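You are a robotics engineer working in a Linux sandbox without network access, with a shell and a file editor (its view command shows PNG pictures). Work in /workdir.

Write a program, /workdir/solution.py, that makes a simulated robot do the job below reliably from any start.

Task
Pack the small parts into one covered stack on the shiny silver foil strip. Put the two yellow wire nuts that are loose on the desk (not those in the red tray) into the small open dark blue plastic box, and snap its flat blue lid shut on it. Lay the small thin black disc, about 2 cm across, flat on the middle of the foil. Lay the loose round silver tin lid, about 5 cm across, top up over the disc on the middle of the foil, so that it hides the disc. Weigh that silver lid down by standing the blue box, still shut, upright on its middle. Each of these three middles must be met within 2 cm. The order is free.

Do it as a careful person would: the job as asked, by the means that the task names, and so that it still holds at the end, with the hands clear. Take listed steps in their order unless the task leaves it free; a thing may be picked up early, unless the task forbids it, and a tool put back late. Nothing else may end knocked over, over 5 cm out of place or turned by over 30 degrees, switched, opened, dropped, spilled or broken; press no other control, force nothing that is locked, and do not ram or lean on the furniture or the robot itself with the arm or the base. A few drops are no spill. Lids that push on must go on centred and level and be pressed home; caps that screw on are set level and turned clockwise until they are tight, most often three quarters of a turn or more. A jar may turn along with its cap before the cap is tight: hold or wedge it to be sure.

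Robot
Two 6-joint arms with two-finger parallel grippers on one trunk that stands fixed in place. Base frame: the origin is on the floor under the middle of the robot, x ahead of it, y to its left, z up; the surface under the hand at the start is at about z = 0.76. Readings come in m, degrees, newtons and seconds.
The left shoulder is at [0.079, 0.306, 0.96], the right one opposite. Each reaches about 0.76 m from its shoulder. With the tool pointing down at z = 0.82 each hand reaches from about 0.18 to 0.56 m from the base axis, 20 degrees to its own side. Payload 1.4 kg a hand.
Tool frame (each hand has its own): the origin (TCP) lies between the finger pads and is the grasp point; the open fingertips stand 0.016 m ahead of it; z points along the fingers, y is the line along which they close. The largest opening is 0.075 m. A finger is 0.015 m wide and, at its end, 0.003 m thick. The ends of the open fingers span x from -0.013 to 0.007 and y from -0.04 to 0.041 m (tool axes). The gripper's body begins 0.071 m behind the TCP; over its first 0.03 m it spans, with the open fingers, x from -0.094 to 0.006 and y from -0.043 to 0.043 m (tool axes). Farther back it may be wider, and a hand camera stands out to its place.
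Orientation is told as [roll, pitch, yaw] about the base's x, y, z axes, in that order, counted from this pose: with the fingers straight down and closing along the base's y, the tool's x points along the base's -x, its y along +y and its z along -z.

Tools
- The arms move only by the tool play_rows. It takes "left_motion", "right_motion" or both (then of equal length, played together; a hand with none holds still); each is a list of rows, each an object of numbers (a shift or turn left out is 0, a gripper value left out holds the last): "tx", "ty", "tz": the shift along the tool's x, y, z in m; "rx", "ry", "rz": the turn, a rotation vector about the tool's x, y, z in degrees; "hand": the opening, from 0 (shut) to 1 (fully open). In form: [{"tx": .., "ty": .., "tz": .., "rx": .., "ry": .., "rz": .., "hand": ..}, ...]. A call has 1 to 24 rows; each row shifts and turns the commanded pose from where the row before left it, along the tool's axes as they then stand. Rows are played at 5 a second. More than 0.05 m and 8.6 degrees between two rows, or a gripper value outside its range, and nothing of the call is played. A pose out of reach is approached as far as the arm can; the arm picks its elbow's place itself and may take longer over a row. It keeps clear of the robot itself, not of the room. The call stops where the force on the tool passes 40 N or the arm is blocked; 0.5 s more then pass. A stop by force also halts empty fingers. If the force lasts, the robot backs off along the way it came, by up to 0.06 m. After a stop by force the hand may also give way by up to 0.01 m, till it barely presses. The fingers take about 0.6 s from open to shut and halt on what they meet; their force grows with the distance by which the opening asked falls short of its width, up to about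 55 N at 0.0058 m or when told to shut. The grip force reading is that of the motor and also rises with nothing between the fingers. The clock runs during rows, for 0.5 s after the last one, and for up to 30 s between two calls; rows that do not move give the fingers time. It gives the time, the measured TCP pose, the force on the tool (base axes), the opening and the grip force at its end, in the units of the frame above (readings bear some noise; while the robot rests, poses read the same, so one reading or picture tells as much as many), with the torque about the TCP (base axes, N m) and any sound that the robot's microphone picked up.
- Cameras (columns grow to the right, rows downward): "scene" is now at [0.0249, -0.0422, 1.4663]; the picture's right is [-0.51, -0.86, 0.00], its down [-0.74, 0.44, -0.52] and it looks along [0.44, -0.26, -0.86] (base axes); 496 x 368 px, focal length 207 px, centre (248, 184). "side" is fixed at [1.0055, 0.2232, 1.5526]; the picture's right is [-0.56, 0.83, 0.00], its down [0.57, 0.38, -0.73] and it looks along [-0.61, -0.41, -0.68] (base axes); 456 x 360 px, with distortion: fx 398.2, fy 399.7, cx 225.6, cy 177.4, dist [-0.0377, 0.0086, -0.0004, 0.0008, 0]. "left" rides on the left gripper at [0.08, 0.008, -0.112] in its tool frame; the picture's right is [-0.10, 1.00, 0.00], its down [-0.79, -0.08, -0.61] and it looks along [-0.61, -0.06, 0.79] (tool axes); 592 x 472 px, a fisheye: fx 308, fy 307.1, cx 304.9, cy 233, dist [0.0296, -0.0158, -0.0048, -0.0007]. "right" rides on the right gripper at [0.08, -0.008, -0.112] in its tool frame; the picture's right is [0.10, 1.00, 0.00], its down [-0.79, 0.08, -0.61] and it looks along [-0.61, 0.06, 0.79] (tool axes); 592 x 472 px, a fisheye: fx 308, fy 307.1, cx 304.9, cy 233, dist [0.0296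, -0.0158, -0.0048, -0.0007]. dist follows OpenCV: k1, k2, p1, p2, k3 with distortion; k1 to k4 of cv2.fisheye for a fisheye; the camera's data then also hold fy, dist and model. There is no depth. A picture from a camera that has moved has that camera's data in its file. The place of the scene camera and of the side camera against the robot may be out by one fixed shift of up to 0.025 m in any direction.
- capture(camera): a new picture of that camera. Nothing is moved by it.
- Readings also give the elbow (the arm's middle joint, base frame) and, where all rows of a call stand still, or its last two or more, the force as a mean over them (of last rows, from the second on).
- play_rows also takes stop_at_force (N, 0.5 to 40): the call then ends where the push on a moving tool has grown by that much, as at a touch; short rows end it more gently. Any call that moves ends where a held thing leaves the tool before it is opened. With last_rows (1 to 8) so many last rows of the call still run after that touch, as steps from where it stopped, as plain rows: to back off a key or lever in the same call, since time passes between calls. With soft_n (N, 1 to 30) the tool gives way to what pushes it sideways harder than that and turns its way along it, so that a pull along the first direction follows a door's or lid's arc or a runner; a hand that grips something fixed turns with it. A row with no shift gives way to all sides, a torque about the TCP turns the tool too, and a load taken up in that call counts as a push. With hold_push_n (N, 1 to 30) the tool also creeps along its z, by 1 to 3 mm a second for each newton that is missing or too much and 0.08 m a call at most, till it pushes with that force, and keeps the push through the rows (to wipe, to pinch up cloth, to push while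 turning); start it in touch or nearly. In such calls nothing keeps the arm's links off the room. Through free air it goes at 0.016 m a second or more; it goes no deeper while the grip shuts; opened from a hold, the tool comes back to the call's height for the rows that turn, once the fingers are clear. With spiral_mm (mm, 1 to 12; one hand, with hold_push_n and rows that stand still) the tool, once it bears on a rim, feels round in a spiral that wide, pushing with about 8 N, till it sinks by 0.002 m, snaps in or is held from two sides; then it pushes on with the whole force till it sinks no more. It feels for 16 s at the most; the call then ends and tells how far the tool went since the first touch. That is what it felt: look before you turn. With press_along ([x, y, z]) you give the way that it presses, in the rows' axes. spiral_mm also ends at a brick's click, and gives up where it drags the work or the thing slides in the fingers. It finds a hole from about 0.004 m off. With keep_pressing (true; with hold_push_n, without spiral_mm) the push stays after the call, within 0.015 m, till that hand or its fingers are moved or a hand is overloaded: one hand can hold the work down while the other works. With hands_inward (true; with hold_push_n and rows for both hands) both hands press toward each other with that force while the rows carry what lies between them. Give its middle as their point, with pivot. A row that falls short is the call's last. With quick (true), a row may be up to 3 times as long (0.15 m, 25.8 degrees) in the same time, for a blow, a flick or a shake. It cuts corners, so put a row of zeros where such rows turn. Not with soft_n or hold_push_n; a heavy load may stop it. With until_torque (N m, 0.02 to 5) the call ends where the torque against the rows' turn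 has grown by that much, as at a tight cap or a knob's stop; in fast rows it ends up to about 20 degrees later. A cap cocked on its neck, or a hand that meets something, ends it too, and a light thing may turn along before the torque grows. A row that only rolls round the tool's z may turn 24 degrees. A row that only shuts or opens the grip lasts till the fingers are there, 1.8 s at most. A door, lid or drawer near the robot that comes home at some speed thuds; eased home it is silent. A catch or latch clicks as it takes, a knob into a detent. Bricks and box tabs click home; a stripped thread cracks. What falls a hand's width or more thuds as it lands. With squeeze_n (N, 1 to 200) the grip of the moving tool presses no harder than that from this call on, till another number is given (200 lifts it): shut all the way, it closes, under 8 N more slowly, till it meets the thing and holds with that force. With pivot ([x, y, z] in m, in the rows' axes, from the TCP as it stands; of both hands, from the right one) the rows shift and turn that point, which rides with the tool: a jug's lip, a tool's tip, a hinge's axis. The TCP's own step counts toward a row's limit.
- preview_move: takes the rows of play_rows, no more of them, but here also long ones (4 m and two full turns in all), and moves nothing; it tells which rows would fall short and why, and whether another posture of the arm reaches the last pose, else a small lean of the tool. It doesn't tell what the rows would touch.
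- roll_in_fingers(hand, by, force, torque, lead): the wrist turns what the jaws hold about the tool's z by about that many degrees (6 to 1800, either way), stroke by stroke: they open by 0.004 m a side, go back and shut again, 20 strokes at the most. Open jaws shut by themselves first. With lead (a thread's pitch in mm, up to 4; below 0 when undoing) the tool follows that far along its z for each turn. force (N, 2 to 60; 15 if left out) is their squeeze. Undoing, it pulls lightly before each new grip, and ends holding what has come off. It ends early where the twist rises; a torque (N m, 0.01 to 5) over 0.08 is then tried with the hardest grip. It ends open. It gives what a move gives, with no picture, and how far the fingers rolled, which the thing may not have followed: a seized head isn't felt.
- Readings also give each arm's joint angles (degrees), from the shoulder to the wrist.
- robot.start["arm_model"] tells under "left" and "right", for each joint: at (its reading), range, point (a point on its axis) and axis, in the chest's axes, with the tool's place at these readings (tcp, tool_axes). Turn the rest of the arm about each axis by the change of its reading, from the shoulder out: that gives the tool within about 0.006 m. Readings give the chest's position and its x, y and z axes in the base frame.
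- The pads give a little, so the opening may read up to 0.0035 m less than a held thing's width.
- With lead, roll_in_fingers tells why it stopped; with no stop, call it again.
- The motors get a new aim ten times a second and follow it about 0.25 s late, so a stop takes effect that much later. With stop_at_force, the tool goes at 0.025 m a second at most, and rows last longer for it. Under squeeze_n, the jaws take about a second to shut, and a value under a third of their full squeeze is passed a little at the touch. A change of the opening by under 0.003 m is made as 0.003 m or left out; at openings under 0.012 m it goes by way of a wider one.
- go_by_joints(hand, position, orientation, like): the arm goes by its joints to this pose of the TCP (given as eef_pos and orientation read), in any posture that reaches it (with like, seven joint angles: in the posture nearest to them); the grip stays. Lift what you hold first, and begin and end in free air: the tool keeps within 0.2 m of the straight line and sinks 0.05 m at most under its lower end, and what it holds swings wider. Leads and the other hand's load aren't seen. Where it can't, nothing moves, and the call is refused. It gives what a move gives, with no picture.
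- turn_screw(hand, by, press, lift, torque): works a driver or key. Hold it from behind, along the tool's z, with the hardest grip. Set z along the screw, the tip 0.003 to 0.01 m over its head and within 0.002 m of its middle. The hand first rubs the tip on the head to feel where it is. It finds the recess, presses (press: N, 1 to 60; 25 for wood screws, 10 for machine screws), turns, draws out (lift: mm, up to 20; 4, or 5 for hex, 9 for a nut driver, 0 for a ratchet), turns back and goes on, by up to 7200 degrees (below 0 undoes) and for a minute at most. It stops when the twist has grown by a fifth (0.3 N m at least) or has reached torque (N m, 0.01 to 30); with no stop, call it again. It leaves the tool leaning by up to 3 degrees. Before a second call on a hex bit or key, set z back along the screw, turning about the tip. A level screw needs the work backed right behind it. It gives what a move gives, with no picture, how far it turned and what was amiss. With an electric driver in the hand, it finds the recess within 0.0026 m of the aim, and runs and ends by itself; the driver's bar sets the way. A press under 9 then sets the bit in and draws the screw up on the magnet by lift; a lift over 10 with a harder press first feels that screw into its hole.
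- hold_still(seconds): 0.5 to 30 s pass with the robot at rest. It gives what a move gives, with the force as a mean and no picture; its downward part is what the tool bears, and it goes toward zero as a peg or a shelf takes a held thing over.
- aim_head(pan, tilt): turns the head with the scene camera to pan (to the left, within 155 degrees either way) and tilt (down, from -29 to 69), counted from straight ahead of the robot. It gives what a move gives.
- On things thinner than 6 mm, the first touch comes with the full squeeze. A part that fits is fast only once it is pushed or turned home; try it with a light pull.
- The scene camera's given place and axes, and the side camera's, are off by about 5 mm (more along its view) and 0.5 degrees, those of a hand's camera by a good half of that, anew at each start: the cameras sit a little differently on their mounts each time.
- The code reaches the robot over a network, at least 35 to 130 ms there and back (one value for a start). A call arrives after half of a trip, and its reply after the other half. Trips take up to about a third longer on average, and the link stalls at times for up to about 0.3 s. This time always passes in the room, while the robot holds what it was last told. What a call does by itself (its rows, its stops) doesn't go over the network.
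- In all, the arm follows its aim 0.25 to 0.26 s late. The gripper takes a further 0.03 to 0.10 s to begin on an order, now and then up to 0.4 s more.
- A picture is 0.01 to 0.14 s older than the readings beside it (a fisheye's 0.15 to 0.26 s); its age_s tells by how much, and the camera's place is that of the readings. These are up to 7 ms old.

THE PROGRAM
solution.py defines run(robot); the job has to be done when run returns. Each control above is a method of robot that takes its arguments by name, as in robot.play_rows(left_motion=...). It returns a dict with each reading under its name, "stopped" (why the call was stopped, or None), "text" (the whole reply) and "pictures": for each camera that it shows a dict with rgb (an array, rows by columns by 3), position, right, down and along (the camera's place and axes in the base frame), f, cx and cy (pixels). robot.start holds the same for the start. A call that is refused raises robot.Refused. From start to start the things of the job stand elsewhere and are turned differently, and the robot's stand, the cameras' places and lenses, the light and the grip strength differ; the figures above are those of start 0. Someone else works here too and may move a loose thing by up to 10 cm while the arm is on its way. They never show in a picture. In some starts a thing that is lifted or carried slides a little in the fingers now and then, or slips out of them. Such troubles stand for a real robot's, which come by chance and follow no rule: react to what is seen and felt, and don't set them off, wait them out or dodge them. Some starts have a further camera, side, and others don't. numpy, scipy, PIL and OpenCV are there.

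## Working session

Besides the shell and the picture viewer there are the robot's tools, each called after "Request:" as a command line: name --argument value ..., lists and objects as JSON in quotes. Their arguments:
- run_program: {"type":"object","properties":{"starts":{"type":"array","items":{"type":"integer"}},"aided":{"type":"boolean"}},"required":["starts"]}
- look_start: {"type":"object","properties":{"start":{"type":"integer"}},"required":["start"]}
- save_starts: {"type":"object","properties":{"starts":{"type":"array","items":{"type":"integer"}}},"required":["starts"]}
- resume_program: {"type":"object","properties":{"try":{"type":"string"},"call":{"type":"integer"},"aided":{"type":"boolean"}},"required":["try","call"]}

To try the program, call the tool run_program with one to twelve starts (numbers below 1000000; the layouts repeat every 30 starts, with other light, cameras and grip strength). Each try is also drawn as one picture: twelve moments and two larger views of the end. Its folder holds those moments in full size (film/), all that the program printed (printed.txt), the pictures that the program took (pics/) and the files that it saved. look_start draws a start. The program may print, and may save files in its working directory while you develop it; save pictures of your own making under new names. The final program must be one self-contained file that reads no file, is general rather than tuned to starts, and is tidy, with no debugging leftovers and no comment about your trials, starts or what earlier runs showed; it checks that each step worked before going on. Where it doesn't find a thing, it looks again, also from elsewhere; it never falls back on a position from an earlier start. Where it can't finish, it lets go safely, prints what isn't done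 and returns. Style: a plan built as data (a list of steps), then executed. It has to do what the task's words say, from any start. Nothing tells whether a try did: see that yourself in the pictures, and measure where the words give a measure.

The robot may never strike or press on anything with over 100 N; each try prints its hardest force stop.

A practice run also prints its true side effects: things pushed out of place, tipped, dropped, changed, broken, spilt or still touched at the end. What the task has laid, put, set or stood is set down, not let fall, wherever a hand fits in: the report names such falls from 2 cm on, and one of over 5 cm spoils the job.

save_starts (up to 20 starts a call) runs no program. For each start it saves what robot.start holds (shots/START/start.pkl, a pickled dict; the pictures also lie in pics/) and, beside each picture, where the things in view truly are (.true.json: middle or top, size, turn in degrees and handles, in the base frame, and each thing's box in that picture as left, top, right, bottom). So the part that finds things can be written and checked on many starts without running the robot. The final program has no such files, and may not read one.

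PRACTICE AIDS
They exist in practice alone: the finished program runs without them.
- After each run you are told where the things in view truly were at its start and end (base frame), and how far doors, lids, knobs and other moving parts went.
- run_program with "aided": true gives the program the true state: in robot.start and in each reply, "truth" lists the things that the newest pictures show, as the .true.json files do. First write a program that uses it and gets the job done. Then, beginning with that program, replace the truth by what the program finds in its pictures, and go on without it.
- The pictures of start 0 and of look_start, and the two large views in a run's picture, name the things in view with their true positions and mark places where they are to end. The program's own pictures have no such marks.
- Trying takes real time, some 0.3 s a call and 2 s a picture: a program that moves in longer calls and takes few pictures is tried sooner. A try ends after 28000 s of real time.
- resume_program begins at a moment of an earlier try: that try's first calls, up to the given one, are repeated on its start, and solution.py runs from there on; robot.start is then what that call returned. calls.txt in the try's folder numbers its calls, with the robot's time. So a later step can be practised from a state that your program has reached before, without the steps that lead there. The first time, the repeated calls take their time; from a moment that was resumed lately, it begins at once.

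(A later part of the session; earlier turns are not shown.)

```bash
cd /workdir && cat src/70_plan.py src/80_work.py
```

```text
# ---------------------------------------------------------------- choosing hand poses

LEANS = np.radians([0, 12, -12, 24, -24, 36])
YAWS = np.radians(np.arange(-180, 181, 15))
HOVER = DESK + 0.06                            # empty fingers travel no lower than this
CLEARANCE = 0.012


@dataclass(eq=False)
class Stance:
    """A pose for taking or leaving a thing, the opening for it, and what it costs."""
    aim: np.ndarray
    opening: float
    cost: float = 0.0
    entry: np.ndarray = None       # an aim to pass on the way down, where that is not straight


def arm_cost(arm, aim):
    """How awkward it is for the arm to come down to this aim; infinite if it cannot."""
    roll = abs(aim[3] - arm.bearing(aim))
    ease = min(arm.ease(aim), arm.ease(raised(aim, 0.05))) if roll < 120 * DEG else -1
    if ease < 4 * DEG:
        return np.inf
    return 2 * max(0, 1 - ease / (15 * DEG)) + abs(aim[4]) / (15 * DEG) + roll / (180 * DEG)


def ranked(arm, stances, relief):
    """The stances that will do, the best first, once the arm's ease and the hand's room are counted in."""
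    for stance in stances:
        stance.cost += arm_cost(arm, stance.aim)
        if stance.cost < np.inf:
            stance.cost += relief.crowding(apply(tool_pose(stance.aim), hand_points(stance.opening)))
    return sorted((stance for stance in stances if stance.cost < 40), key=lambda stance: stance.cost)


def grasps(thing):
    """The ways of taking a thing, grouped by how it then lies in the hand: (span, stances)."""
    shape, yaw = thing.shape, yaw_of(thing.pose)
    half_turns = np.arange(-2, 3) * np.pi
    ways = [(shape.width, YAWS if shape.round else yaw + half_turns, 0.0)]
    if not shape.round and shape is not FALLEN_NUT:
        ways.append((shape.length, yaw + np.pi / 2 + half_turns, 1.0))
    for (span, yaws, cost), lean in itertools.product(ways, LEANS):
        z = thing.pose[2, 3] + shape.grip + 0.006 * abs(np.sin(lean))
        yield span, [Stance(np.r_[thing.place, z, yaw, lean], min(span + 0.02, MAX_OPENING), cost) for yaw in yaws]


def releases(hold, target, yaws):
    """The stances that leave the held thing level with the middle of its underside at target."""
    stances = []
    for yaw in yaws:
        aim = np.r_[0, 0, 0, yaw, hold.level_lean()]
        aim[:3] = target - (tool_pose(aim) @ hold.pose)[:3, 3]
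        stances.append(Stance(aim, min(hold.span + 0.008, MAX_OPENING)))
    return stances


def lowest_way(arm, goal, floor):
    """Aims that lead to above the goal, keeping as low as `floor` lets them; they swerve where that pays."""
    change = goal - arm.aim
    count = int(max(np.linalg.norm(change[:2]) / 0.018, np.linalg.norm(change[3:]) / (5 * DEG))) + 2
    parts, steps = np.linspace(0, 1, count)[:, None], np.arange(count)
    aside = heading(np.arctan2(change[1], change[0]) + np.pi / 2) * min(np.linalg.norm(change[:2]), 0.2)
    slopes = 0.012 * np.maximum(np.abs(steps - steps[:, None]) - 1, 0)
    ways = []
    for swerve in (0, 0.25, -0.25, 0.5, -0.5):
        aims = arm.aim + parts * change
        aims[:, :2] += swerve * np.sin(np.pi * parts) * aside
        floors = np.array([floor(aim) for aim in aims])
        floors[[0, -1]] = np.maximum(floors[[0, -1]], [arm.aim[2] - 0.012, goal[2]])
        aims[:, 2] = (floors - slopes).max(1)
        ways.append((aims[:, 2].mean() + 0.012 * abs(swerve), [*aims, np.r_[goal[:2], floors[-1], goal[3:]]]))
    for _, aims in sorted(ways, key=lambda way: way[0]):
        if all(arm.ease(aim) > 0 for aim in aims):
            return aims
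    raise Setback(f"the {arm.side} arm has no way there")


# ---------------------------------------------------------------- looking and handling

# The right hand's aims for a look over the desk, with the angles in degrees; the left hand mirrors
# them. The first three share one orientation, which the calibration starts from.
SURVEY = [(0.27, -0.12, 0.90, 0, 0), (0.34, -0.15, 0.95, 0, 0), (0.28, -0.20, 0.95, 0, 0),
          (0.235, -0.04, 0.93, 0, 0), (0.37, 0.02, 0.92, 35, 12), (0.31, -0.02, 0.89, 90, 0),
          (0.33, -0.12, 0.89, -50, 0), (0.46, -0.10, 0.92, 10, 28), (0.29, -0.18, 0.88, 0, -20),
          (0.33, -0.30, 0.90, 80, 0), (0.30, -0.36, 0.93, -20, 0)]
PARKED = (0.27, -0.40, 0.96, 0, 0)


def mirrored(arm, entry):
    return np.array(entry) * [1, -arm.sign, 1, -arm.sign * DEG, DEG]


class Worker:
    """Moves one arm at a time through the scene; the other one waits at its side."""

    def __init__(self, robot, things):
        self.robot, self.scene = robot, Scene(things)
        self.arms = [Arm(robot, side) for side in ("right", "left")]
        self.calibration = Calibration(self.arms)
        self.views = {}                # each arm's latest
        self.busy = None
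        self.tried_grasps = []

    # -- moving

    def floor(self, arm):
        """A function that tells how low the fingertips may pass at an aim. A load is carried low,
        unless something stands in an unknown place."""
        relief, hold = self.scene.relief(), self.scene.hold
        points = np.concatenate([hand_points(arm.width)] + ([hold.solid()] if hold else []))
        least = DESK if hold and not self.scene.missing() else HOVER

        def floor(aim):
            placed = apply(tool_pose(aim), points)
            return aim[2] + max(relief.depth(placed, 0.014) + CLEARANCE, least - placed[:, 2].min())
        return floor

    def travel(self, arm, goal):
        """Rise, go across, and stop as low over the goal as is safe."""
        self.engage(arm)
        way = lowest_way(arm, goal, self.floor(arm))
        if way[0][2] > arm.aim[2] + 0.002:
            arm.move(raised(arm.aim, 0.002), way[0], pace=0.012)
        arm.move(*way[1:], pace=0.025)

    def engage(self, arm):
        if self.busy not in (None, arm):
            self.travel(self.busy, mirrored(self.busy, PARKED))
        self.busy = arm

    def open_to(self, arm, opening):
        if abs(arm.width - opening) > 0.003:
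            arm.grip(opening)

    # -- looking

    def picture(self, arm):
        arm.rest()
        self.views[arm] = View(arm, self.robot.capture(camera=arm.side)["pictures"][arm.side])
        return self.views[arm]

    def look(self, arm):
        view = self.picture(arm)
        self.calibration.add(view)
        if self.scene.hold:
            self.scene.update_hold(view)
        self.scene.update(view)
        return view

    def begin(self):
        """Calibrate both arms on the desk's grain, and find the things and the clutter."""
        for arm in self.arms:
            arm.move(mirrored(arm, PARKED))
        for arm in self.arms:
            views = []
            for entry in SURVEY:
                arm.move(mirrored(arm, entry))
                views.append(self.picture(arm))
            arm.move(mirrored(arm, PARKED))
            self.calibration.begin_arm(views)
        self.calibration.join_arms()
        self.calibration.anchor_to_plate()
        for arm in self.arms:
            arm.aim = arm.present_aim()
        self.take_stock(self.calibration.views)

    def take_stock(self, views):
        for thing in self.scene.things:
            if not thing.known:
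                self.scene.search(thing, views)
        self.scene.map_clutter(views)

    def survey_again(self):
        if self.scene.hold:
            self.put_away()
        views = []
        for arm in self.arms:
            self.open_to(arm, MAX_OPENING)
            for entry in SURVEY:
                self.travel(arm, mirrored(arm, entry))
                views.append(self.look(arm))
        self.take_stock(views)

    def vantage(self, arm, thing, near, tried=(), steep=0.0):
        """The stance, like `near` but unlike those tried, from which the thing shows best.
        `steep` is the worth of having the camera straight above it."""
        floor, options = self.floor(arm), []
        for swing, ahead, lean in itertools.product(np.radians([0, 30, -30, 60, -60, 90, -90]),
                                                    (0, 0.03, 0.055, 0.08, 0.11), {near[4], 0.0, 24 * DEG}):
            aim = np.r_[thing.place + ahead * heading(near[3] + swing), DESK, near[3] + swing, lean]
            aim[2] = floor(aim)
            eye = (tool_pose(aim) @ arm.mount)[:2, 3]
            cost = (abs(swing) / (30 * DEG) + abs(lean - near[4]) / (12 * DEG) + ahead / 0.1 + (aim[2] - DESK) / 0.05
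                    + steep * np.linalg.norm(eye - thing.place) / 0.03
                    + sum(4 * max(0, 1 - abs(aim[3] - other[3]) / (55 * DEG)) for other in tried))
            options.append(Stance(aim, arm.width, cost))
        best = Stance(None, arm.width, np.inf)
        for option in sorted(options, key=lambda option: option.cost):
            if option.cost < best.cost and arm.ease(option.aim) > 2 * DEG:
                share = self.scene.in_sight(self.views[arm].foreseen(option.aim), thing)
                option.cost += 15 * max(0, 0.95 - share)
                best = min(best, option, key=lambda stance: stance.cost)
        return best

    def look_at(self, arm, thing, near, steep=0.0):
        """Get a close picture of the thing, trying other sides if need be."""
        tried = []
        while thing.known and len(tried) < 3:
            aim = self.vantage(arm, thing, near, tried, steep).aim
            if aim is None:
                break
            tried.append(aim)
            self.travel(arm, aim)
            view = self.look(arm)
            if thing.seen_in is view:
                return view
        thing.known = False
        raise Setback(f"the {thing.name} is not where it was")

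    def arm_for(self, place):
        """The arm to look at this place with: the one that is loaded, or else the nearer one."""
        if self.scene.hold:
            return self.busy
        return min(self.arms, key=lambda arm: np.linalg.norm(place - arm.points[0, :2]) - 0.06 * (arm is self.busy))

    def search_around(self, thing):
        """Look for the thing from several sides of where it was last."""
        arm, views = self.arm_for(thing.place), []
        if not self.scene.hold:
            self.open_to(arm, MAX_OPENING)
        middle = np.r_[max(thing.place[0], 0.22), thing.place[1]]
        for swing, ahead in ((0, 0.03), (55, 0.02), (-55, 0.02), (0, 0.09), (0, -0.04)):
            yaw = arm.bearing(middle) / 2 + swing * DEG
            aims = (np.r_[middle + ahead * heading(yaw) - back * heading(arm.bearing(middle)), DESK + 0.11, yaw, lean]
                    for back, lean in itertools.product((0, 0.05, 0.1), np.radians([0, 15, 30])))
            aim = next((aim for aim in aims if arm.ease(aim) > 4 * DEG), None)
            if aim is not None:
                self.travel(arm, aim)
                views.append(self.look(arm))
            if len(views) > 2 and self.scene.search(thing, views):
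                break
        return thing.known

    def locate(self, thing):
        thing.searches += 1
        if thing.pose is None or not self.search_around(thing):
            self.survey_again()

    # -- handling

    def plan(self, thing, placing):
        """The arm and the grasp that serve best for both taking and placing, or None."""
        here, there = self.scene.relief(*self.scene.pile(thing)), self.scene.relief(thing, *placing.touches())
        options = []
        for arm in self.arms:
            for span, stances in grasps(thing):
                for stance in stances:
                    stance.cost += sum(3 for other, aim in self.tried_grasps if other is arm
                                       and np.abs(aim - stance.aim).max() < 20 * DEG
                                       and np.linalg.norm((aim - stance.aim)[:2]) < 0.01)
                for grasp in ranked(arm, stances, here)[:1]:
                    hold = Hold(arm, thing, np.linalg.inv(tool_pose(grasp.aim)) @ thing.pose, span)
                    for release in ranked(arm, placing.stances(hold), there)[:1]:
                        options.append((grasp.cost + release.cost - 0.3 * (arm is self.busy), hold, grasp, release))
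        for _, hold, grasp, release in sorted(options, key=lambda option: option[0]):
            self.engage(hold.arm)
            self.open_to(hold.arm, grasp.opening)
            if hold.arm.may_reach(grasp.aim) and hold.arm.may_reach(release.aim):
                return hold, grasp
        return None

    def lower(self, arm, aim, pace=0.012, early=0.005):
        """Come down gently to the aim; a hand that stays higher than `early` has met something."""
        steps = [raised(aim, height) for height in (0.008, 0.003) if aim[2] + height < arm.aim[2]]
        arm.move(*steps, aim, pace=pace)
        for _ in range(3):
            if -0.006 < arm.miss()[2] < -0.0013 or np.linalg.norm(arm.miss()[:2]) > 0.002:
                arm.move(aim, aim)
        if arm.miss()[2] < -early:
            raise Setback("the hand has met something on its way down")

    def withdraw(self, arm):
        rise = self.floor(arm)(arm.aim) - arm.aim[2]
        if rise > 0.005:
            arm.move(raised(arm.aim, 0.003), raised(arm.aim, rise), pace=0.012)

    def pick(self, hold, grasp):
        arm, thing = hold.arm, hold.thing
        planned = thing.pose
        self.look_at(arm, thing, grasp.aim)
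        if apart(thing.pose, planned) > 0.005:
            raise Setback(f"the {thing.name} has moved")
        aim = np.r_[thing.place, grasp.aim[2:]]
        aim[3] += wrap(yaw_of(thing.pose) - yaw_of(planned), np.pi)
        self.tried_grasps.append((arm, grasp.aim))
        self.travel(arm, aim)
        self.lower(arm, aim)
        arm.grip(0, squeeze_n=thing.shape.squeeze)
        if abs(arm.width - hold.span) > 0.006:
            arm.grip(grasp.opening)
            thing.known = False
            raise Setback(f"the fingers missed the {thing.name}")
        self.tried_grasps.clear()
        askew = wrap(yaw_of(thing.pose) - arm.present_aim()[3], np.pi / 2)     # the fingers have turned it square
        hold.pose = np.linalg.inv(arm.tool()) @ thing.pose @ standing(0, 0, -askew, 0)
        hold.pose[1, 3] = 0
        self.scene.hold = hold

    def best_release(self, placing):
        hold = self.scene.hold
        for release in ranked(hold.arm, placing.stances(hold), self.scene.relief(*placing.touches()))[:8]:
            if hold.arm.may_reach(release.aim):
                return release
        raise Setback(f"the {hold.thing.name} cannot be brought to its place")

    def let_go(self, opening):
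        hold, arm = self.scene.hold, self.scene.hold.arm
        self.check_grip()
        pose = arm.tool() @ hold.pose
        arm.grip(opening)
        self.scene.hold = None
        thing = hold.thing
        thing.pose = standing(*pose[:2, 3], yaw_of(pose), self.scene.support(thing, thing.shape, pose))

    def set_down(self, release):
        arm = self.scene.hold.arm
        self.lower(arm, raised(release.aim, -0.001), pace=0.005, early=0.012)     # a load that has slid lands early
        self.let_go(release.opening)
        self.withdraw(arm)

    def check_grip(self):
        hold = self.scene.hold
        if hold.arm.width < hold.span - 0.007:
            raise Setback(f"the {hold.thing.name} has slipped out")

    def carry(self, thing, placing):
        """Take the thing, unless it is in the hand already, and place it; False if no arm can do both."""
        if not self.scene.hold:
            choice = self.plan(thing, placing)
            if not choice:
                return False
            self.pick(*choice)
        self.scene.hold.placings += 1
        placing.place(self, self.scene.hold)
        return True

    def free_spot(self, thing, near):
        """The bare place on the desk nearest to `near` with room for this thing and the hand."""
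        relief = self.scene.relief(thing)
        room = ring(*[thing.shape.length + 0.03] * 2, thing.shape.length / 2 + 0.015, DESK)
        room = np.concatenate([room * [part, part, 1] for part in (0.2, 0.6, 1)])
        for spot in sorted(self.calibration.proven_desk(), key=lambda spot: np.linalg.norm(spot - near)):
            if relief.depth(room + [*spot, 0], 0.014) < 0.001:
                return spot
        raise Setback(f"there is no free place for the {thing.name}")

    def put_away(self):
        """Set down what the hand holds on a free place nearby."""
        hold = self.scene.hold
        OnDesk(self.free_spot(hold.thing, hold.arm.aim[:2])).place(self, hold)

    def recover(self):
        """Take note of a lost load, and bring the hand back into free air."""
        arm, hold = self.busy, self.scene.hold
        if hold and (arm.width < hold.span - 0.007 or "left the tool" in str(arm.reply["stopped"])):
            hold.thing.pose = standing(*(arm.tool() @ hold.pose)[:2, 3])
            hold.thing.known, self.scene.hold = False, None
        if arm and arm.astray:
            arm.regain_command()
        if arm:
            self.withdraw(arm)

    def stand_down(self):
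        """Let go of any load where that is safe, and take the hands clear."""
        if self.scene.hold:
            self.put_away()
        self.engage(None)
```

```bash
cd /workdir && cat src/85_place.py src/90_job.py dev/tail.py
```

```text
# ---------------------------------------------------------------- ways of placing

class OnDesk:
    """Set a thing down on a bare spot."""

    def __init__(self, spot):
        self.spot = spot

    def touches(self):
        return []

    def stances(self, hold):
        return releases(hold, np.r_[self.spot, DESK], YAWS)

    def place(self, worker, hold):
        release = worker.best_release(self)
        worker.travel(hold.arm, release.aim)
        worker.set_down(release)


class OnTop:
    """Set a thing down on the middle of another one."""
    TOLERANCE = 0.01

    def __init__(self, scene, base):
        self.scene, self.base = scene, base

    def touches(self):
        return self.scene.pile(self.base)

    def level(self):
        return self.base.top

    def stances(self, hold):
        return releases(hold, np.r_[self.base.place, self.level()], YAWS)

    def approach(self, worker, hold):
        """Take a fresh look at the base, and bring the load over it."""
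        worker.look_at(hold.arm, self.base, worker.best_release(self).aim)
        release = worker.best_release(self)
        worker.travel(hold.arm, release.aim if release.entry is None else release.entry)
        worker.check_grip()
        return release

    def place(self, worker, hold):
        release = self.approach(worker, hold)
        worker.set_down(release)
        worker.look_at(hold.arm, hold.thing, release.aim)

    def locate(self, worker, thing):
        worker.locate(thing)

    def done(self, thing):
        return (thing in self.scene.exposed() and self.base.known
                and apart(thing.pose, self.base.pose) < self.TOLERANCE and abs(thing.pose[2, 3] - self.level()) < 0.004)


class Over(OnTop):
    """Set a hollow lid down so that it hides another thing."""
    TOLERANCE = 0.008

    def level(self):
        return self.base.pose[2, 3]


class SnapOn(OnTop):
    """Press a lid onto its box until it snaps."""

    def stances(self, hold):
        askew = yaw_of(tool_pose([0, 0, 0, 0, hold.level_lean()]) @ hold.pose)
        yaws = wrap(yaw_of(self.base.pose) - askew, np.pi) + np.array([-np.pi, 0, np.pi])
        return releases(hold, np.r_[self.base.place, self.level()], yaws)

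    def place(self, worker, hold):
        arm, box = hold.arm, self.base
        release = self.approach(worker, hold)
        self.seat(arm, release.aim)
        if not self.press(arm):
            raise Setback(f"the {hold.thing.name} did not snap shut")
        box.shape, box.shapes, hold.thing.cover = SHUT_BOX, (SHUT_BOX,), box
        worker.let_go(release.opening)
        worker.withdraw(arm)
        worker.look_at(arm, box, release.aim)

    def seat(self, arm, aim):
        """Lay the lid on the rim, again and again until it lies true."""
        for _ in range(6):
            arm.move(raised(aim, 0.005), raised(aim, 0.004), pace=0.012)
            arm.move(raised(aim, 0.001), aim)
            if np.linalg.norm(arm.miss()[:2]) < 0.0008:
                break

    def press(self, arm):
        snapped = False
        for force in (8, 16, 24):
            arm.push_down(force)
            snapped = "snap" in str(arm.reply.get("heard"))
            if snapped:
                break
        arm.push_down(1)
        return snapped

    def done(self, thing):
        return thing.cover is self.base


class Inside(OnTop):
    """Lower a nut into the open box, as deep as the fingers go, and leave it at a free end."""
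    ROOM = np.array([0.056, 0.025])           # of the box's opening, less a margin
    FLOOR = 0.004
    OPENING = 0.0122
    FALL = 0.016                              # the fingers go no deeper than leaves the nut this far to drop

    def contents(self):
        return [thing for thing in self.scene.things if thing.cover is self.base]

    def stances(self, hold):
        box, stances = self.base, []
        taken = np.mean([thing.pose[0, 3] for thing in self.contents()] or [0])
        for quarter, lean in itertools.product(range(-4, 5), LEANS):
            tool = tool_pose([0, 0, 0, quarter * np.pi / 2, lean])
            load = apply(tool, hold.solid())
            points = np.r_[apply(tool, finger_points(self.OPENING, 0.001)), load]
            enough = box.shape.height - self.FLOOR + load[:, 2].min() - self.FALL
            for depth in np.arange(enough, 0.003, -0.001):
                sunk = points[points[:, 2] < depth, :2]
                low, high = -self.ROOM / 2 - sunk.min(0), self.ROOM / 2 - sunk.max(0)
                if (low <= high).all():
                    along = max(np.clip([-0.016, 0.016], low[0], high[0]), key=lambda x: abs(x - taken))
                    places = np.array([[along, (low[1] + high[1]) / 2, box.shape.height - depth],
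                                       [along, 0, box.shape.height]])
                    aim, entry = (np.r_[place, yaw_of(box.pose) + quarter * np.pi / 2, lean]
                                  for place in apply(box.pose, places))
                    cost = (enough - depth + max(0, 0.016 - abs(along - taken))) / 0.002
                    stances.append(Stance(aim, self.OPENING, cost, entry))
                    break
        return stances

    def place(self, worker, hold):
        arm, nut = hold.arm, hold.thing
        release = self.approach(worker, hold)
        worker.lower(arm, raised(release.entry, -0.001))
        worker.lower(arm, release.aim)
        worker.let_go(release.opening)
        nut.known = False
        arm.grip(0)                           # shut fingers cannot catch on the walls
        if arm.width > 0.004:
            arm.grip(release.opening)
        worker.withdraw(arm)
        if not self.find_inside(worker, arm, nut, release.aim):
            raise Setback(f"the {nut.name} does not show in the box")

    def find_inside(self, worker, arm, nut, near):
        """Look down into the box and count the nuts: one to each yellow patch, two to a large one."""
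        box, cell = self.base, 0.0005
        view = worker.look_at(arm, box, near, steep=3.0)
        places = at_height(np.mgrid[-0.03:0.03:cell, -0.013:0.013:cell].transpose(1, 2, 0), 0.012)
        yellow = sample(view.masks["warm"], view.project(apply(box.pose, places)), cv2.INTER_NEAREST)
        areas = cv2.connectedComponentsWithStats(yellow)[2][1:, cv2.CC_STAT_AREA] * cell ** 2
        if (areas > 25e-6).sum() + (areas > 220e-6).sum() > len(self.contents()):
            nut.known, nut.cover = True, box
            nut.pose = standing(*places[yellow > 0, :2].mean(0), 0, self.FLOOR)
        return nut.known

    def locate(self, worker, nut):
        """A nut that went missing near the box may have dropped into it."""
        box = self.base
        if nut.pose is not None and box.known and apart(nut.pose, box.pose) < 0.05:
            arm = worker.arm_for(box.place)
            yaw = arm.bearing(box.place) + wrap(yaw_of(box.pose) - arm.bearing(box.place), np.pi)
            if self.find_inside(worker, arm, nut, np.r_[box.pose[:3, 3], yaw, 0]):
                return
        worker.locate(nut)

    def done(self, thing):
        return thing.cover is self.base


# ---------------------------------------------------------------- the job

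THINGS = {                                     # in the order in which they are sought
    "blue box": (OPEN_BOX,),
    "blue lid": (BOX_LID,),
    "tin lid": (TIN_LID,),
    "black disc": (DISC,),
    "first wire nut": (NUT, FALLEN_NUT),
    "second wire nut": (NUT, FALLEN_NUT),
    "foil": (FOIL,),
}

PLAN = [                                       # thing, way of placing it, where
    ("first wire nut", Inside, "blue box"),
    ("second wire nut", Inside, "blue box"),
    ("blue lid", SnapOn, "blue box"),
    ("black disc", OnTop, "foil"),
    ("tin lid", Over, "black disc"),
    ("blue box", OnTop, "tin lid"),
]
ATTEMPTS = 10                                  # at each step
SEARCHES = 2                                   # for a thing, before it is given up
MIDDLE = np.array([0.33, 0.0])                 # both hands reach here


@dataclass(eq=False)
class Step:
    thing: Thing
    placing: OnTop
    attempts: int = 0

    def done(self):
        return self.placing.done(self.thing)

    def open(self):
        return not self.done() and self.attempts < ATTEMPTS


def find_missing(worker, step):
    """Seek whatever is not where it was: the step's own things, and the others once."""
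    needed = (step.placing.base, step.thing)
    for thing in worker.scene.missing():
        if not thing.known and thing.searches < (SEARCHES if thing in needed else 1):
            if thing is step.thing:
                step.placing.locate(worker, thing)
            else:
                worker.locate(thing)
    for thing in needed:
        if not thing.known:
            if thing.searches >= SEARCHES:
                step.attempts = ATTEMPTS
            raise Setback(f"the {thing.name} was not found")


def attempt(worker, step, later):
    """Do the step, or what has to come before it: clear the way, or bring its thing within reach."""
    scene, thing, base = worker.scene, step.thing, step.placing.base
    find_missing(worker, step)
    if step.done():
        return
    if scene.hold and (scene.hold.thing is not thing or scene.hold.placings > 2):
        worker.put_away()
    blocking = [other for other in scene.exposed(thing, base) if other in later and other.top > base.top
                and (other in scene.pile(base) or other in scene.pile(thing) and other.top > thing.top)]
    if blocking and not scene.hold:
        moved = max(blocking, key=lambda other: other.top)
        worker.carry(moved, OnDesk(worker.free_spot(moved, MIDDLE)))
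    elif not worker.carry(thing, step.placing):
        worker.carry(thing, OnDesk(worker.free_spot(thing, MIDDLE)))


def succeeds(worker, action, *arguments):
    """Run the action from a safe state, and tell whether it came to its end."""
    try:
        worker.recover()
        action(worker, *arguments)
    except (Setback, worker.robot.Refused) as setback:
        print("Setback:", setback)
        return False
    return True


def run(robot):
    things = {name: Thing(name, shapes) for name, shapes in THINGS.items()}
    worker = Worker(robot, list(things.values()))
    steps = [Step(things[name], way(worker.scene, things[base])) for name, way, base in PLAN]
    if succeeds(worker, Worker.begin):
        while step := next((step for step in steps if step.open()), None):
            step.attempts += 1
            succeeds(worker, attempt, step, [other.thing for other in steps[steps.index(step) + 1:]])
    any(succeeds(worker, Worker.stand_down) for _ in range(3))
    for step in steps:
        if not step.done():
            print(f"Not done: the {step.thing.name} is not in its place")


# ======== development wrapper
import pickle, time, traceback, zlib
_NAMES={'blue box':'blue pill box','blue lid':'blue pill box lid','tin lid':'wide screw tin lid','black disc':'lens cap','first wire nut':'yellow wire nut','second wire nut':'yellow wire nut','foil':'antistatic bag'}
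_CAP=560;_LOG=[];_NOTES=[];_ROB=[None]
def _note(*a):
    _NOTES.append('%4d '%len(_LOG)+' '.join(str(x) for x in a))
    if getattr(_ROB[0],'echo',False): _print(_NOTES[-1])
def _f(v,k=1,d=1): return '['+' '.join(f'{x*k:.{d}f}' for x in np.ravel(v))+']'
def _aim(a): return _f(a[:3],1000,0)+_f(a[3:],1/DEG,0)
class _Rec:
    def __init__(s,r): s.r=r;s.start=r.start;s.Refused=r.Refused;s.truth=None
    def __getattr__(s,n):
        if n=='echo': return getattr(s.r,'__dict__',{}).get('echo',False)
        f=getattr(s.r,n)
        def g(**k):
            if len(_LOG)>_CAP: raise KeyboardInterrupt('cap')
            try: out=f(**k)
            except s.Refused as e: _LOG.append((n,k,('refused',str(e))));_note('REFUSED',n,e);raise
            keep=dict(out)
            if n!='capture': keep.pop('pictures',None);keep.pop('truth',None)
            else: s.truth=out.get('truth')
            _LOG.append((n,k,keep))
            if out.get('stopped') or out.get('heard'): _note('!!',n,out.get('stopped'),out.get('heard'))
            if n=='preview_move' and 'fall short' in out['text']: _note('preview:',out['text'][:200])
            return out
        return g
def _wrap(c,n,before=None,after=None):
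    f=getattr(c,n)
    def g(*a,**k):
        if before: before(*a,**k)
        r=f(*a,**k)
        if after: after(r,*a,**k)
        return r
    setattr(c,n,g)
def _tr(names):
    return ' '.join(f"{t['name'][-8:]}{_f(t['centre'],1000,0)}y{t.get('yaw')}t{t.get('tilt')}" for t in (_ROB[0].truth or []) if t['name'] in names)
_SC={}
def _after_refit(r,s,view,thing,*a): _SC.setdefault(thing.name,round(r.score,2))
def _after_look(v,w,arm):
    _note('look',arm.side,_aim(arm.aim),'slack',_f(v.slack[:3],1e3),_f(v.slack[3:],1/DEG,2),' '.join(f"{t.name.split()[0] if 'nut' in t.name else t.name.split()[-1]}:{_SC.get(t.name,'-')}{'' if t.seen_in is v else '?'}" for t in w.scene.things if t.name in _SC))
    if _ROB[0].truth: _note('     truth',_tr(set(_NAMES.values())))
    _note('     mine ',' '.join(f"{t.name.split()[-1]}{_f(t.pose[:3,3],1000)}y{yaw_of(t.pose)/DEG:.1f}" for t in w.scene.things if t.seen_in is v),('hold '+_f(w.scene.hold.pose[:3,3],1e3)+_f(turn_vector(w.scene.hold.pose[:3,:3]),1/DEG)) if w.scene.hold else '')
_wrap(Scene,'refit',after=_after_refit)
_wrap(Worker,'look',before=lambda *a:_SC.clear(),after=_after_look)
_wrap(Worker,'plan',after=lambda r,w,t,p:_note('PLAN',t.name,type(p).__name__,r and (r[0].arm.side,_aim(r[1].aim),r[0].span,round(float(r[1].cost),1))))
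_wrap(Worker,'best_release',after=lambda r,w,p:_note('release',_aim(r.aim),round(float(r.cost),1)))
_wrap(Worker,'lower',after=lambda r,w,arm,aim,**k:_note('lowered err',_f((arm.present_aim()-aim)[:3],1e3),_f((arm.present_aim()-aim)[3:],1/DEG,2),'F',arm.reading('force')))
_wrap(Worker,'take_stock',after=lambda r,w,v:_note('stock',[(t.name,t.known and _f(t.place,1e3,0)) for t in w.scene.things],[_f(a.errors[6:9],1e3) for a in w.arms]))
_print=print
def print(*a):
    _NOTES.append('%4d PRINT '%len(_LOG)+' '.join(map(str,a)));_print(*a)
_wrap(Scene,'search',after=lambda r,s,t,v:_note('search',t.name,len(v),r,r and (_f(t.pose[:3,3],1e3,0),t.shape is FALLEN_NUT)))
_wrap(View,'plate_edge',after=lambda r,v:_note('plate edge',round(r,4)))
_wrap(Arm,'grip',after=lambda r,a,o,**k:_note('grip',round(o,4),'->',a.width))
_wrap(SnapOn,'seat',after=lambda r,s,arm,aim:_note('seated',_f(-arm.miss(),1e3),_f((arm.present_aim()-aim)[3:],1/DEG,2)))
_cc=cv2.connectedComponentsWithStats
def _cc2(m,*a,**k):
    r=_cc(m,*a,**k);_note('blobs',r[2][1:,4]//4);return r
cv2.connectedComponentsWithStats=_cc2
_wrap(Arm,'push_down',after=lambda r,a,f:_note('push',f,_f((a.present_aim()-a.aim)[:3],1e3,2),a.reading('force'),a.reply.get('heard')))
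_run=run
def run(robot):
    _LOG.clear();_NOTES.clear();r=_ROB[0]=_Rec(robot);t0=time.time()
    try: _run(r)
    except BaseException as e:
        _note(traceback.format_exc())
        if r.echo: raise
        print('CRASH',traceback.format_exc()[-400:])
    finally:
        if not r.echo:
            _note('real',round(time.time()-t0),'cpu',round(time.process_time()))
            open('notes.txt','w').write('\n'.join(_NOTES)+'\n')
            open('log.z','wb').write(zlib.compress(pickle.dumps((robot.start,_LOG)),1))
```

```bash
cd /workdir && cat src/50_things.py src/60_scene.py
```

```text
# ---------------------------------------------------------------- finding things

def ring(length, width, corner, z):
    """A rectangle with round corners at height z; its long side lies along x."""
    angles = (np.arange(4)[:, None] + np.linspace(0, 1, 7)).ravel() * np.pi / 2
    signs = np.repeat([(1, 1), (-1, 1), (-1, -1), (1, -1)], 7, axis=0)
    return at_height(signs * [length / 2 - corner, width / 2 - corner] + corner * heading(angles).T, z)


def circle(diameter, z):
    return ring(diameter, diameter, diameter / 2, z)


@dataclass(eq=False)
class Shape:
    """What a thing looks like and how it is held. Its origin is the middle of its underside."""
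    size: tuple            # length, width and height
    rings: list            # the outline of these is sought in pictures
    colours: tuple         # the pixel masks that it shows in
    contrasts: list        # sums of red, green and blue, one of which is greater on it than around it
    round: bool = False
    slop: float = 0.0      # how far its real outline may stray from the drawn one
    grip: float = 0.0      # how high above its underside the fingertips take it
    squeeze: float = 15.0  # newtons

    def __post_init__(self):
        self.length, self.width, self.height = self.size
        self.points = np.concatenate(self.rings)
        corner = self.width / 2 if self.round else 0.003
        self.solid = np.concatenate([ring(self.length, self.width, corner, z) for z in (0, self.height)])


BLUISH, YELLOWISH, DARKER = [(-1, 0.3, 0.7)], [(0, 1, -1)], [(-0.2, -0.2, -0.2)]
NUT_RINGS = [circle(0.011, 0.001), circle(0.0075, 0.0165), circle(0.004, 0.0185)]
BOX_RINGS = [ring(0.0606, 0.0266, 0.004, 0), ring(0.0638, 0.0298, 0.0045, 0.03), ring(0.0638, 0.0298, 0.0045, 0.0423)]
LID_RINGS = [ring(0.065, 0.031, 0.006, 0.001), ring(0.0655, 0.0315, 0.006, 0.005)]
NUT = Shape((0.011, 0.011, 0.018), NUT_RINGS, ("yellow",), YELLOWISH, round=True, grip=0.010, squeeze=10)
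FALLEN_NUT = Shape((0.018, 0.011, 0.011),
                   [(part[:, [2, 1, 0]] - [0.0095, 0, 0]) @ turn([0, -6 * DEG, 0]) + [0, 0, 0.0046] for part in NUT_RINGS],
                   ("yellow",), YELLOWISH, grip=0.0015, squeeze=10)
OPEN_BOX = Shape((0.064, 0.030, 0.042), BOX_RINGS, ("blue", "plain"), BLUISH, grip=0.022)
SHUT_BOX = Shape((0.066, 0.032, 0.048), BOX_RINGS + [part + [0, 0, 0.042] for part in LID_RINGS], ("blue", "plain"),
                 BLUISH + DARKER, grip=0.024, squeeze=20)
BOX_LID = Shape((0.066, 0.032, 0.006), LID_RINGS, ("blue", "plain"), BLUISH, squeeze=20)
DISC = Shape((0.022, 0.022, 0.006), [circle(0.022, z) for z in (0, 0.006)], ("dark",),
             [(-1.1, 0, 0.8)] + DARKER, round=True, grip=0.001)
TIN_LID = Shape((0.051, 0.051, 0.010), [circle(0.0482, 0.010)], ("light",), [(0, 0, 1)] + DARKER,
                round=True, grip=0.002)
FOIL = Shape((0.152, 0.044, 0.025), [ring(0.147, 0.038, 0.002, 0.007)], ("plain",), [(-0.8, 0.2, 1)], slop=0.003)


def standing(x, y, yaw=0.0, z=DESK):
    return frame(turn([0, 0, yaw]), [x, y, z])


def yaw_of(pose):
    return np.arctan2(pose[1, 0], pose[0, 0])


def outline(shape, pose, eye, count=72):
    """Points of the shape, in its own frame, spread evenly along its outline as seen from eye."""
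    rays = apply(pose, shape.points) - eye
    flat = rays[:, :2] / np.maximum(-rays[:, 2:], 1e-3)
    hull = cv2.convexHull(flat.astype(np.float32), returnPoints=False)[:, 0]
    hull = np.r_[hull, hull[0]]
    run = np.r_[0, np.cumsum(np.linalg.norm(np.diff(flat[hull], axis=0), axis=1))]
    steps = np.linspace(0, run[-1], count, endpoint=False)
    return np.stack([np.interp(steps, run, column) for column in shape.points[hull].T], 1)


@dataclass(eq=False)
class Sighting:
    shape: Shape
    pose: np.ndarray
    score: float           # from 0 to 1: how well the picture bears it out


def find_edges(view, shape, pose, reach):
    """The outline's points, their outward directions in the picture, the pixels of the edges
    found within `reach` pixels of them, and how clear these edges are."""
    points = outline(shape, pose, view.pose[:3, 3])
    pixels = view.project(apply(pose, points))
    along = np.roll(pixels, -1, 0) - np.roll(pixels, 1, 0)
    outward = along[:, ::-1] * [1, -1] / np.linalg.norm(along, axis=1, keepdims=True)
    outward *= np.sign((outward * (pixels - pixels.mean(0))).sum())
    offsets = np.arange(-reach - 1, reach + 1.1, 0.5)
    lines = sample(view.colour, pixels[:, None] + offsets[:, None] * outward[:, None])
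    fall = ((lines[:, :-4] - lines[:, 4:]) @ np.transpose(shape.contrasts)).max(2)
    best = (fall * np.exp(-0.5 * (offsets[2:-2] / reach) ** 2))[:, 1:-1].argmax(1) + 1
    before, peak, after = (fall[np.arange(len(fall)), best + i] for i in (-1, 0, 1))
    offset = offsets[best + 2] + np.clip(0.25 * (after - before) / np.maximum(2 * peak - before - after, 1e-6), -0.5, 0.5)
    clear = np.clip(peak / (0.15 * lines.mean((1, 2)) + 1), 0, 1)
    return points, outward, pixels + offset[:, None] * outward, clear


def fit(view, free, shape, start, spread=None, axes=np.eye(3)):
    """Move the shape from `start` until its outline lies on the picture's edges, where the mask
    `free` lets them show. `spread` says how far it may shift along and turn about `axes`; by
    default it slides on its support."""
    if spread is None:
        spread = [0.02, 0.02, 0, 0, 0, 0 if shape.round else 0.5]
    spread = np.asarray(spread)
    scale = view.focal[0] / np.linalg.norm(start[:3, 3] - view.pose[:3, 3])
    tolerance = 0.6 + scale * shape.slop

    def posed(change):
        change = change * spread
        return frame(turn(axes @ change[3:]) @ start[:3, :3], start[:3, 3] + axes @ change[:3])

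    change = np.zeros(6)
    for reach in (max(4, round(0.005 * scale)), 4, 3, 2.5, 2.5):
        points, outward, edges, clear = find_edges(view, shape, posed(change), reach + round(tolerance))
        shown = marked(free, view.project(apply(posed(change), points)))
        misses = [((view.project(apply(posed(change + step), points)) - edges) * outward).sum(1)
                  for step in np.r_[np.zeros((1, 6)), 1e-4 * np.eye(6)]]
        miss, slopes = misses[0], (np.array(misses[1:]) - misses[0]).T / 1e-4
        weights = shown * clear ** 2 / (max(tolerance, reach - 2.5) ** 2 + miss ** 2)
        change -= np.linalg.solve(slopes.T * weights @ slopes + np.eye(6), slopes.T @ (weights * miss) + change)
    pose = posed(change)
    pixels = view.project(apply(pose, points))
    inside = np.concatenate([pixels.mean(0) + part * (pixels - pixels.mean(0)) for part in (0.25, 0.5, 0.75)])
    inside = inside[marked(free, inside)]
    if shown.mean() < 0.5 or not len(inside):
        return Sighting(shape, pose, 0.0)
    edged = (clear * np.exp(-0.5 * (miss / (tolerance + 0.6)) ** 2))[shown].mean()
    filled = np.mean([marked(view.masks[name], inside).mean() for name in shape.colours])
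    return Sighting(shape, pose, edged * filled)


def patch_moments(polygon):
    """The middle and the covariance of a polygon's area."""
    m = cv2.moments((polygon[:, :2] * 1000).astype(np.float32))
    area = max(m["m00"], 1e-9)
    return (np.array([m["m10"], m["m01"]]) / area / 1000,
            np.array([[m["mu20"], m["mu11"]], [m["mu11"], m["mu02"]]]) / area / 1e6)


def candidates(view, shape, z):
    """Poses at which the shape would cover a patch of its colour."""
    eye, level = view.pose[:3, 3], z + shape.height / 2

    def drawn(pose):
        points = apply(pose, outline(shape, pose, eye, 32))
        return patch_moments(eye + (points - eye) * (level - eye[2]) / (points[:, 2:] - eye[2]))

    for name in shape.colours:
        mask = cv2.morphologyEx(view.showing(name), cv2.MORPH_OPEN, disk(1))
        mask = cv2.morphologyEx(cv2.morphologyEx(mask, cv2.MORPH_CLOSE, disk(2)), cv2.MORPH_OPEN, disk(2))
        for contour in cv2.findContours(mask, cv2.RETR_LIST, cv2.CHAIN_APPROX_NONE)[0]:
            middle, cover = patch_moments(view.on_plane(contour[:, 0], level))
            if len(contour) < 12 or view.slant(middle) > 1.6:
                continue
            if not 0.2 < np.trace(cover) / np.trace(drawn(standing(*middle, 0, z))[1]) < 3:
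                continue
            options = []
            for yaw in [0] if shape.round else np.arange(0, 360 if shape is FALLEN_NUT else 180, 10) * DEG:
                centre, spread = drawn(standing(*middle, yaw, z))
                options.append((np.linalg.norm(spread - cover) / np.linalg.norm(spread), yaw, 2 * middle - centre))
            mismatch, yaw, place = min(options, key=lambda option: option[0])
            if mismatch < 0.65:
                yield standing(*place, yaw, z)


def apart(pose, other):
    return np.linalg.norm(pose[:2, 3] - other[:2, 3])


# ---------------------------------------------------------------- the scene

CONVINCING = 0.55                              # the score from which a sighting is believed
RELIEF_STEP = 2                                # map cells to one cell of the height map
CLUTTER_LEVELS = [0.14, 0.11, 0.09, 0.07, 0.055, 0.045, 0.035, 0.025, 0.018, 0.012, 0.007, 0.003]


@dataclass(eq=False)
class Thing:
    name: str
    shapes: tuple                  # the ways in which it may lie
    shape: Shape = None
    pose: np.ndarray = None        # where it was last seen or left
    known: bool = False            # it has not been missed there since
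    seen_in: View = None
    cover: "Thing" = None          # what it is inside of, or part of
    searches: int = 0              # how often it has been sought in vain

    @property
    def place(self):
        return self.pose[:2, 3]

    @property
    def top(self):
        return self.pose[2, 3] + (0.001 if self.shape is FOIL else self.shape.height)

    def solid(self):
        return apply(self.pose, self.shape.solid)

    def spans(self, pose):
        """Whether that pose's origin lies over or under this thing."""
        local = np.abs((np.linalg.inv(self.pose) @ pose)[:2, 3])
        return (local < [self.shape.length / 2, self.shape.width / 2]).all()


@dataclass(eq=False)
class Hold:
    """A thing between the fingers."""
    arm: Arm
    thing: Thing
    pose: np.ndarray               # in the tool's frame
    span: float                    # its width along the closing line
    placings: int = 0              # how often it has been tried to place it from this grip

    def solid(self):
        return apply(self.pose, self.thing.shape.solid)

    def level_lean(self):
        """The lean of the hand at which the thing is level."""
        return np.arctan2(-self.pose[0, 2], -self.pose[2, 2])


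def relief_cells(points):
    cells = np.round((points[..., :2] - MAP_ORIGIN) / (RELIEF_STEP * CELL)).astype(int)
    return np.clip(cells, 0, np.array(MAP_SHAPE) // RELIEF_STEP - 1)


class Relief:
    """The heights of everything on the desk, to keep the hand clear of."""

    def __init__(self, clutter, things):
        heights = clutter.copy()
        for thing in things:
            footprint = np.zeros_like(heights)
            corners = cv2.convexHull(relief_cells(thing.solid())[:, ::-1].astype(np.int32))
            cv2.fillConvexPoly(footprint, corners, thing.solid()[:, 2].max() - DESK)
            heights = np.maximum(heights, footprint)
        self.heights, self.grown = heights, {}

    def depth(self, points, margin):
        """How deep these points reach into the relief, with all in it grown sideways by the margin."""
        if margin not in self.grown:
            self.grown[margin] = cv2.dilate(self.heights, disk(round(margin / (RELIEF_STEP * CELL))))
        return (DESK + self.grown[margin][tuple(relief_cells(points).T)] - points[:, 2]).max()

    def crowding(self, points):
        """A cost for standing close to things."""
        near, loose, wide = (max(self.depth(points, margin), 0) / 0.003 for margin in (0.002, 0.006, 0.014))
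        return 10 * near + 4 * min(loose, 1) + min(wide, 1)


class Scene:
    """What is known of the things on the desk."""

    def __init__(self, things):
        self.things, self.hold, self.clutter = things, None, None

    def exposed(self, *but):
        held = self.hold and self.hold.thing
        return [thing for thing in self.things if thing.known and not thing.cover and thing not in (held, *but)]

    def missing(self):
        return [thing for thing in self.things if not thing.known and not thing.cover]

    def pile(self, thing):
        """The thing and those that lie under or on it."""
        return [other for other in self.exposed() if other.spans(thing.pose) or thing.spans(other.pose)]

    def relief(self, *but):
        return Relief(self.clutter, self.exposed(*but))

    def free_pixels(self, view, thing, top):
        """Where a thing with its top at this height is hidden neither by the robot nor by taller things."""
        hidden = np.zeros_like(view.hidden)
        for other in self.exposed(thing):
            if other.top > top:
                view.paint(hidden, other.solid())
        if self.hold and self.hold.arm is view.arm and self.hold.thing is not thing:
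            view.paint(hidden, apply(view.tool(), self.hold.solid()))
        return 1 - (view.hidden | cv2.dilate(hidden, disk(3)))

    def in_sight(self, view, thing):
        """The share of the thing's outline that this view should show well."""
        if view.slant(thing.place) > 1.5:
            return 0.0
        pixels = view.project(apply(thing.pose, outline(thing.shape, thing.pose, view.pose[:3, 3])))
        return marked(self.free_pixels(view, thing, thing.top), pixels).mean()

    def refit(self, view, thing, shape, pose, spread=None):
        top = Thing(thing.name, (), shape, pose).top
        return fit(view, self.free_pixels(view, thing, top), shape, pose, spread)

    def support(self, thing, shape, pose):
        """The height at which a thing of this shape would come to rest there."""
        under = [other.top for other in self.exposed(thing)
                 if other.spans(pose) and other.shape.length > shape.width / 2]
        return DESK if shape is FOIL else max([DESK] + under)

    def plausible(self, view, thing, sighting):
        """A thing of the job rests on another one or has bare wood around it."""
        shape, pose = sighting.shape, sighting.pose
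        support = self.support(thing, shape, pose)
        if abs(support - pose[2, 3]) > 0.004:
            return False
        if thing.pose is not None and self.clutter[tuple(relief_cells(pose[:3, 3]))] > 0.01:
            return False
        around = view.project(apply(pose, ring(shape.length + 0.02, shape.width + 0.02, 0.01, 0)))
        return support > DESK or marked(view.masks["wood"], around).mean() > 0.3

    def best_sighting(self, thing, views, shapes, guesses=()):
        """The place where these views agree best that the thing lies."""
        levels = [DESK]
        if thing.pose is not None:
            levels += [other.top for other in self.exposed(thing)
                       if other.top > DESK + 0.004 and apart(other.pose, thing.pose) < 0.1]
        options = []
        for shape, view in itertools.product(shapes, views):
            for pose in itertools.chain(guesses, *(candidates(view, shape, level) for level in levels)):
                sighting = self.refit(view, thing, shape, pose)
                if sighting.score > 0.4 and self.plausible(view, thing, sighting):
                    options.append(sighting)
        tried, best = [], Sighting(None, None, 0.0)
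        for option in sorted(options, key=lambda option: -option.score):
            if not any(option.shape is other.shape and np.abs(difference(option.pose, other.pose)[:3]).max() < 0.004
                       for other in tried):
                tried.append(option)
                best = max(best, self.poll(thing, option, views), key=lambda sighting: sighting.score)
        return best

    def places_on_foil(self, thing):
        """On the foil no colour sets the disc or the tin lid apart, so they are tried all over it."""
        grid = np.mgrid[-0.07:0.071:0.01, -0.02:0.021:0.01].reshape(2, -1).T
        return [foil.pose @ standing(x, y, 0, foil.top - DESK) for foil in self.exposed() for x, y in grid
                if foil.shape is FOIL and thing.shape in (DISC, TIN_LID) and apart(foil.pose, thing.pose) < 0.1]

    def search(self, thing, views):
        sighting = self.best_sighting(thing, views, thing.shapes, self.places_on_foil(thing))
        if sighting.score > CONVINCING:
            thing.shape, thing.pose, thing.known, thing.searches = sighting.shape, sighting.pose, True, 0
        return thing.known

    def poll(self, thing, option, views):
        """The sighting, judged and refined by all the views that should show it."""
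        trial = Thing(thing.name, (), option.shape, option.pose)
        votes = [self.refit(view, thing, option.shape, option.pose) for view in views
                 if self.in_sight(view, trial) > 0.7]
        agreeing = [vote for vote in votes if apart(vote.pose, option.pose) < 0.003 + 2 * option.shape.slop]
        if len(agreeing) < min(2, len(views)):
            return Sighting(option.shape, option.pose, 0.0)
        shift = np.median([difference(vote.pose, option.pose) for vote in agreeing], axis=0)
        pose = frame(turn(shift[3:]) @ option.pose[:3, :3], option.pose[:3, 3] + shift[:3])
        return Sighting(option.shape, pose, sum(vote.score for vote in agreeing) / len(votes))

    def map_clutter(self, views):
        """Carve the height of all else on the desk: a place is free where the ground shows through it."""
        size = tuple(side // RELIEF_STEP for side in MAP_SHAPE)
        ballots = []
        for view in views:
            mask = np.zeros_like(view.hidden)
            for thing in self.exposed():
                view.paint(mask, thing.solid())
            through = cv2.dilate(mask, disk(3)) | view.masks["ground"]
            ballots.append(np.float32(np.where(through, 1, -0.5) * (1 - view.hidden)))
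        self.clutter = np.full(size, CLUTTER_LEVELS[0], np.float32)
        for level in CLUTTER_LEVELS[1:]:
            points = at_height(cell_places(8), DESK + level)
            votes = sum(sample(ballot, cv2.resize(view.project(points).astype(np.float32), size[::-1]))
                        for view, ballot in zip(views, ballots))
            self.clutter[votes > 0.9] = level if level > CLUTTER_LEVELS[-1] else 0
        self.clutter = np.maximum(self.clutter, cv2.dilate(self.clutter * (self.clutter > 0.03), disk(3)))
        self.clutter[:relief_cells(np.array([PLATE_EDGE, 0]))[0] + 1] = PLATE_TOP - DESK

    def update(self, view):
        """Follow the things that a new picture shows, and notice those that have moved or are gone,
        unless a thing that is missing itself may still be hiding them."""
        for thing in sorted(self.exposed(), key=lambda thing: -thing.top):
            share = self.in_sight(view, thing)
            if share < 0.55:
                continue
            sighting = self.refit(view, thing, thing.shape, thing.pose)
            if sighting.score < 0.75:
                elsewhere = self.best_sighting(thing, [view], [thing.shape])
                if elsewhere.score > max(sighting.score + 0.1, 0.7) and apart(elsewhere.pose, thing.pose) < 0.13:
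                    sighting = elsewhere
            if sighting.score > CONVINCING:
                thing.pose, thing.seen_in = sighting.pose, view
            elif sighting.score < 0.3 and share > 0.8 and view.slant(thing.place) < 1:
                thing.known = any(lost.pose is not None and lost.spans(thing.pose) for lost in self.missing())

    def update_hold(self, view):
        """Measure how the box or its lid sits between the fingers, where it may have slid down and tilted."""
        hold, tool, shape = self.hold, view.tool(), self.hold.thing.shape
        if shape not in (BOX_LID, OPEN_BOX, SHUT_BOX):
            return
        free = 1 - view.hidden * (shape is BOX_LID)       # the box stands out in front of the fingers
        steady, slid = (fit(view, free, shape, tool @ hold.pose, spread, tool[:3, :3])
                        for spread in ([0.005, 0.0005, 0, 0, 0, 0.01], [0.002, 0.0005, 0.006, 0, 0.1, 0.01]))
        sighting = slid if slid.score > steady.score + 0.1 else steady
        if sighting.score > CONVINCING:
            hold.pose = np.linalg.inv(tool) @ sighting.pose
```

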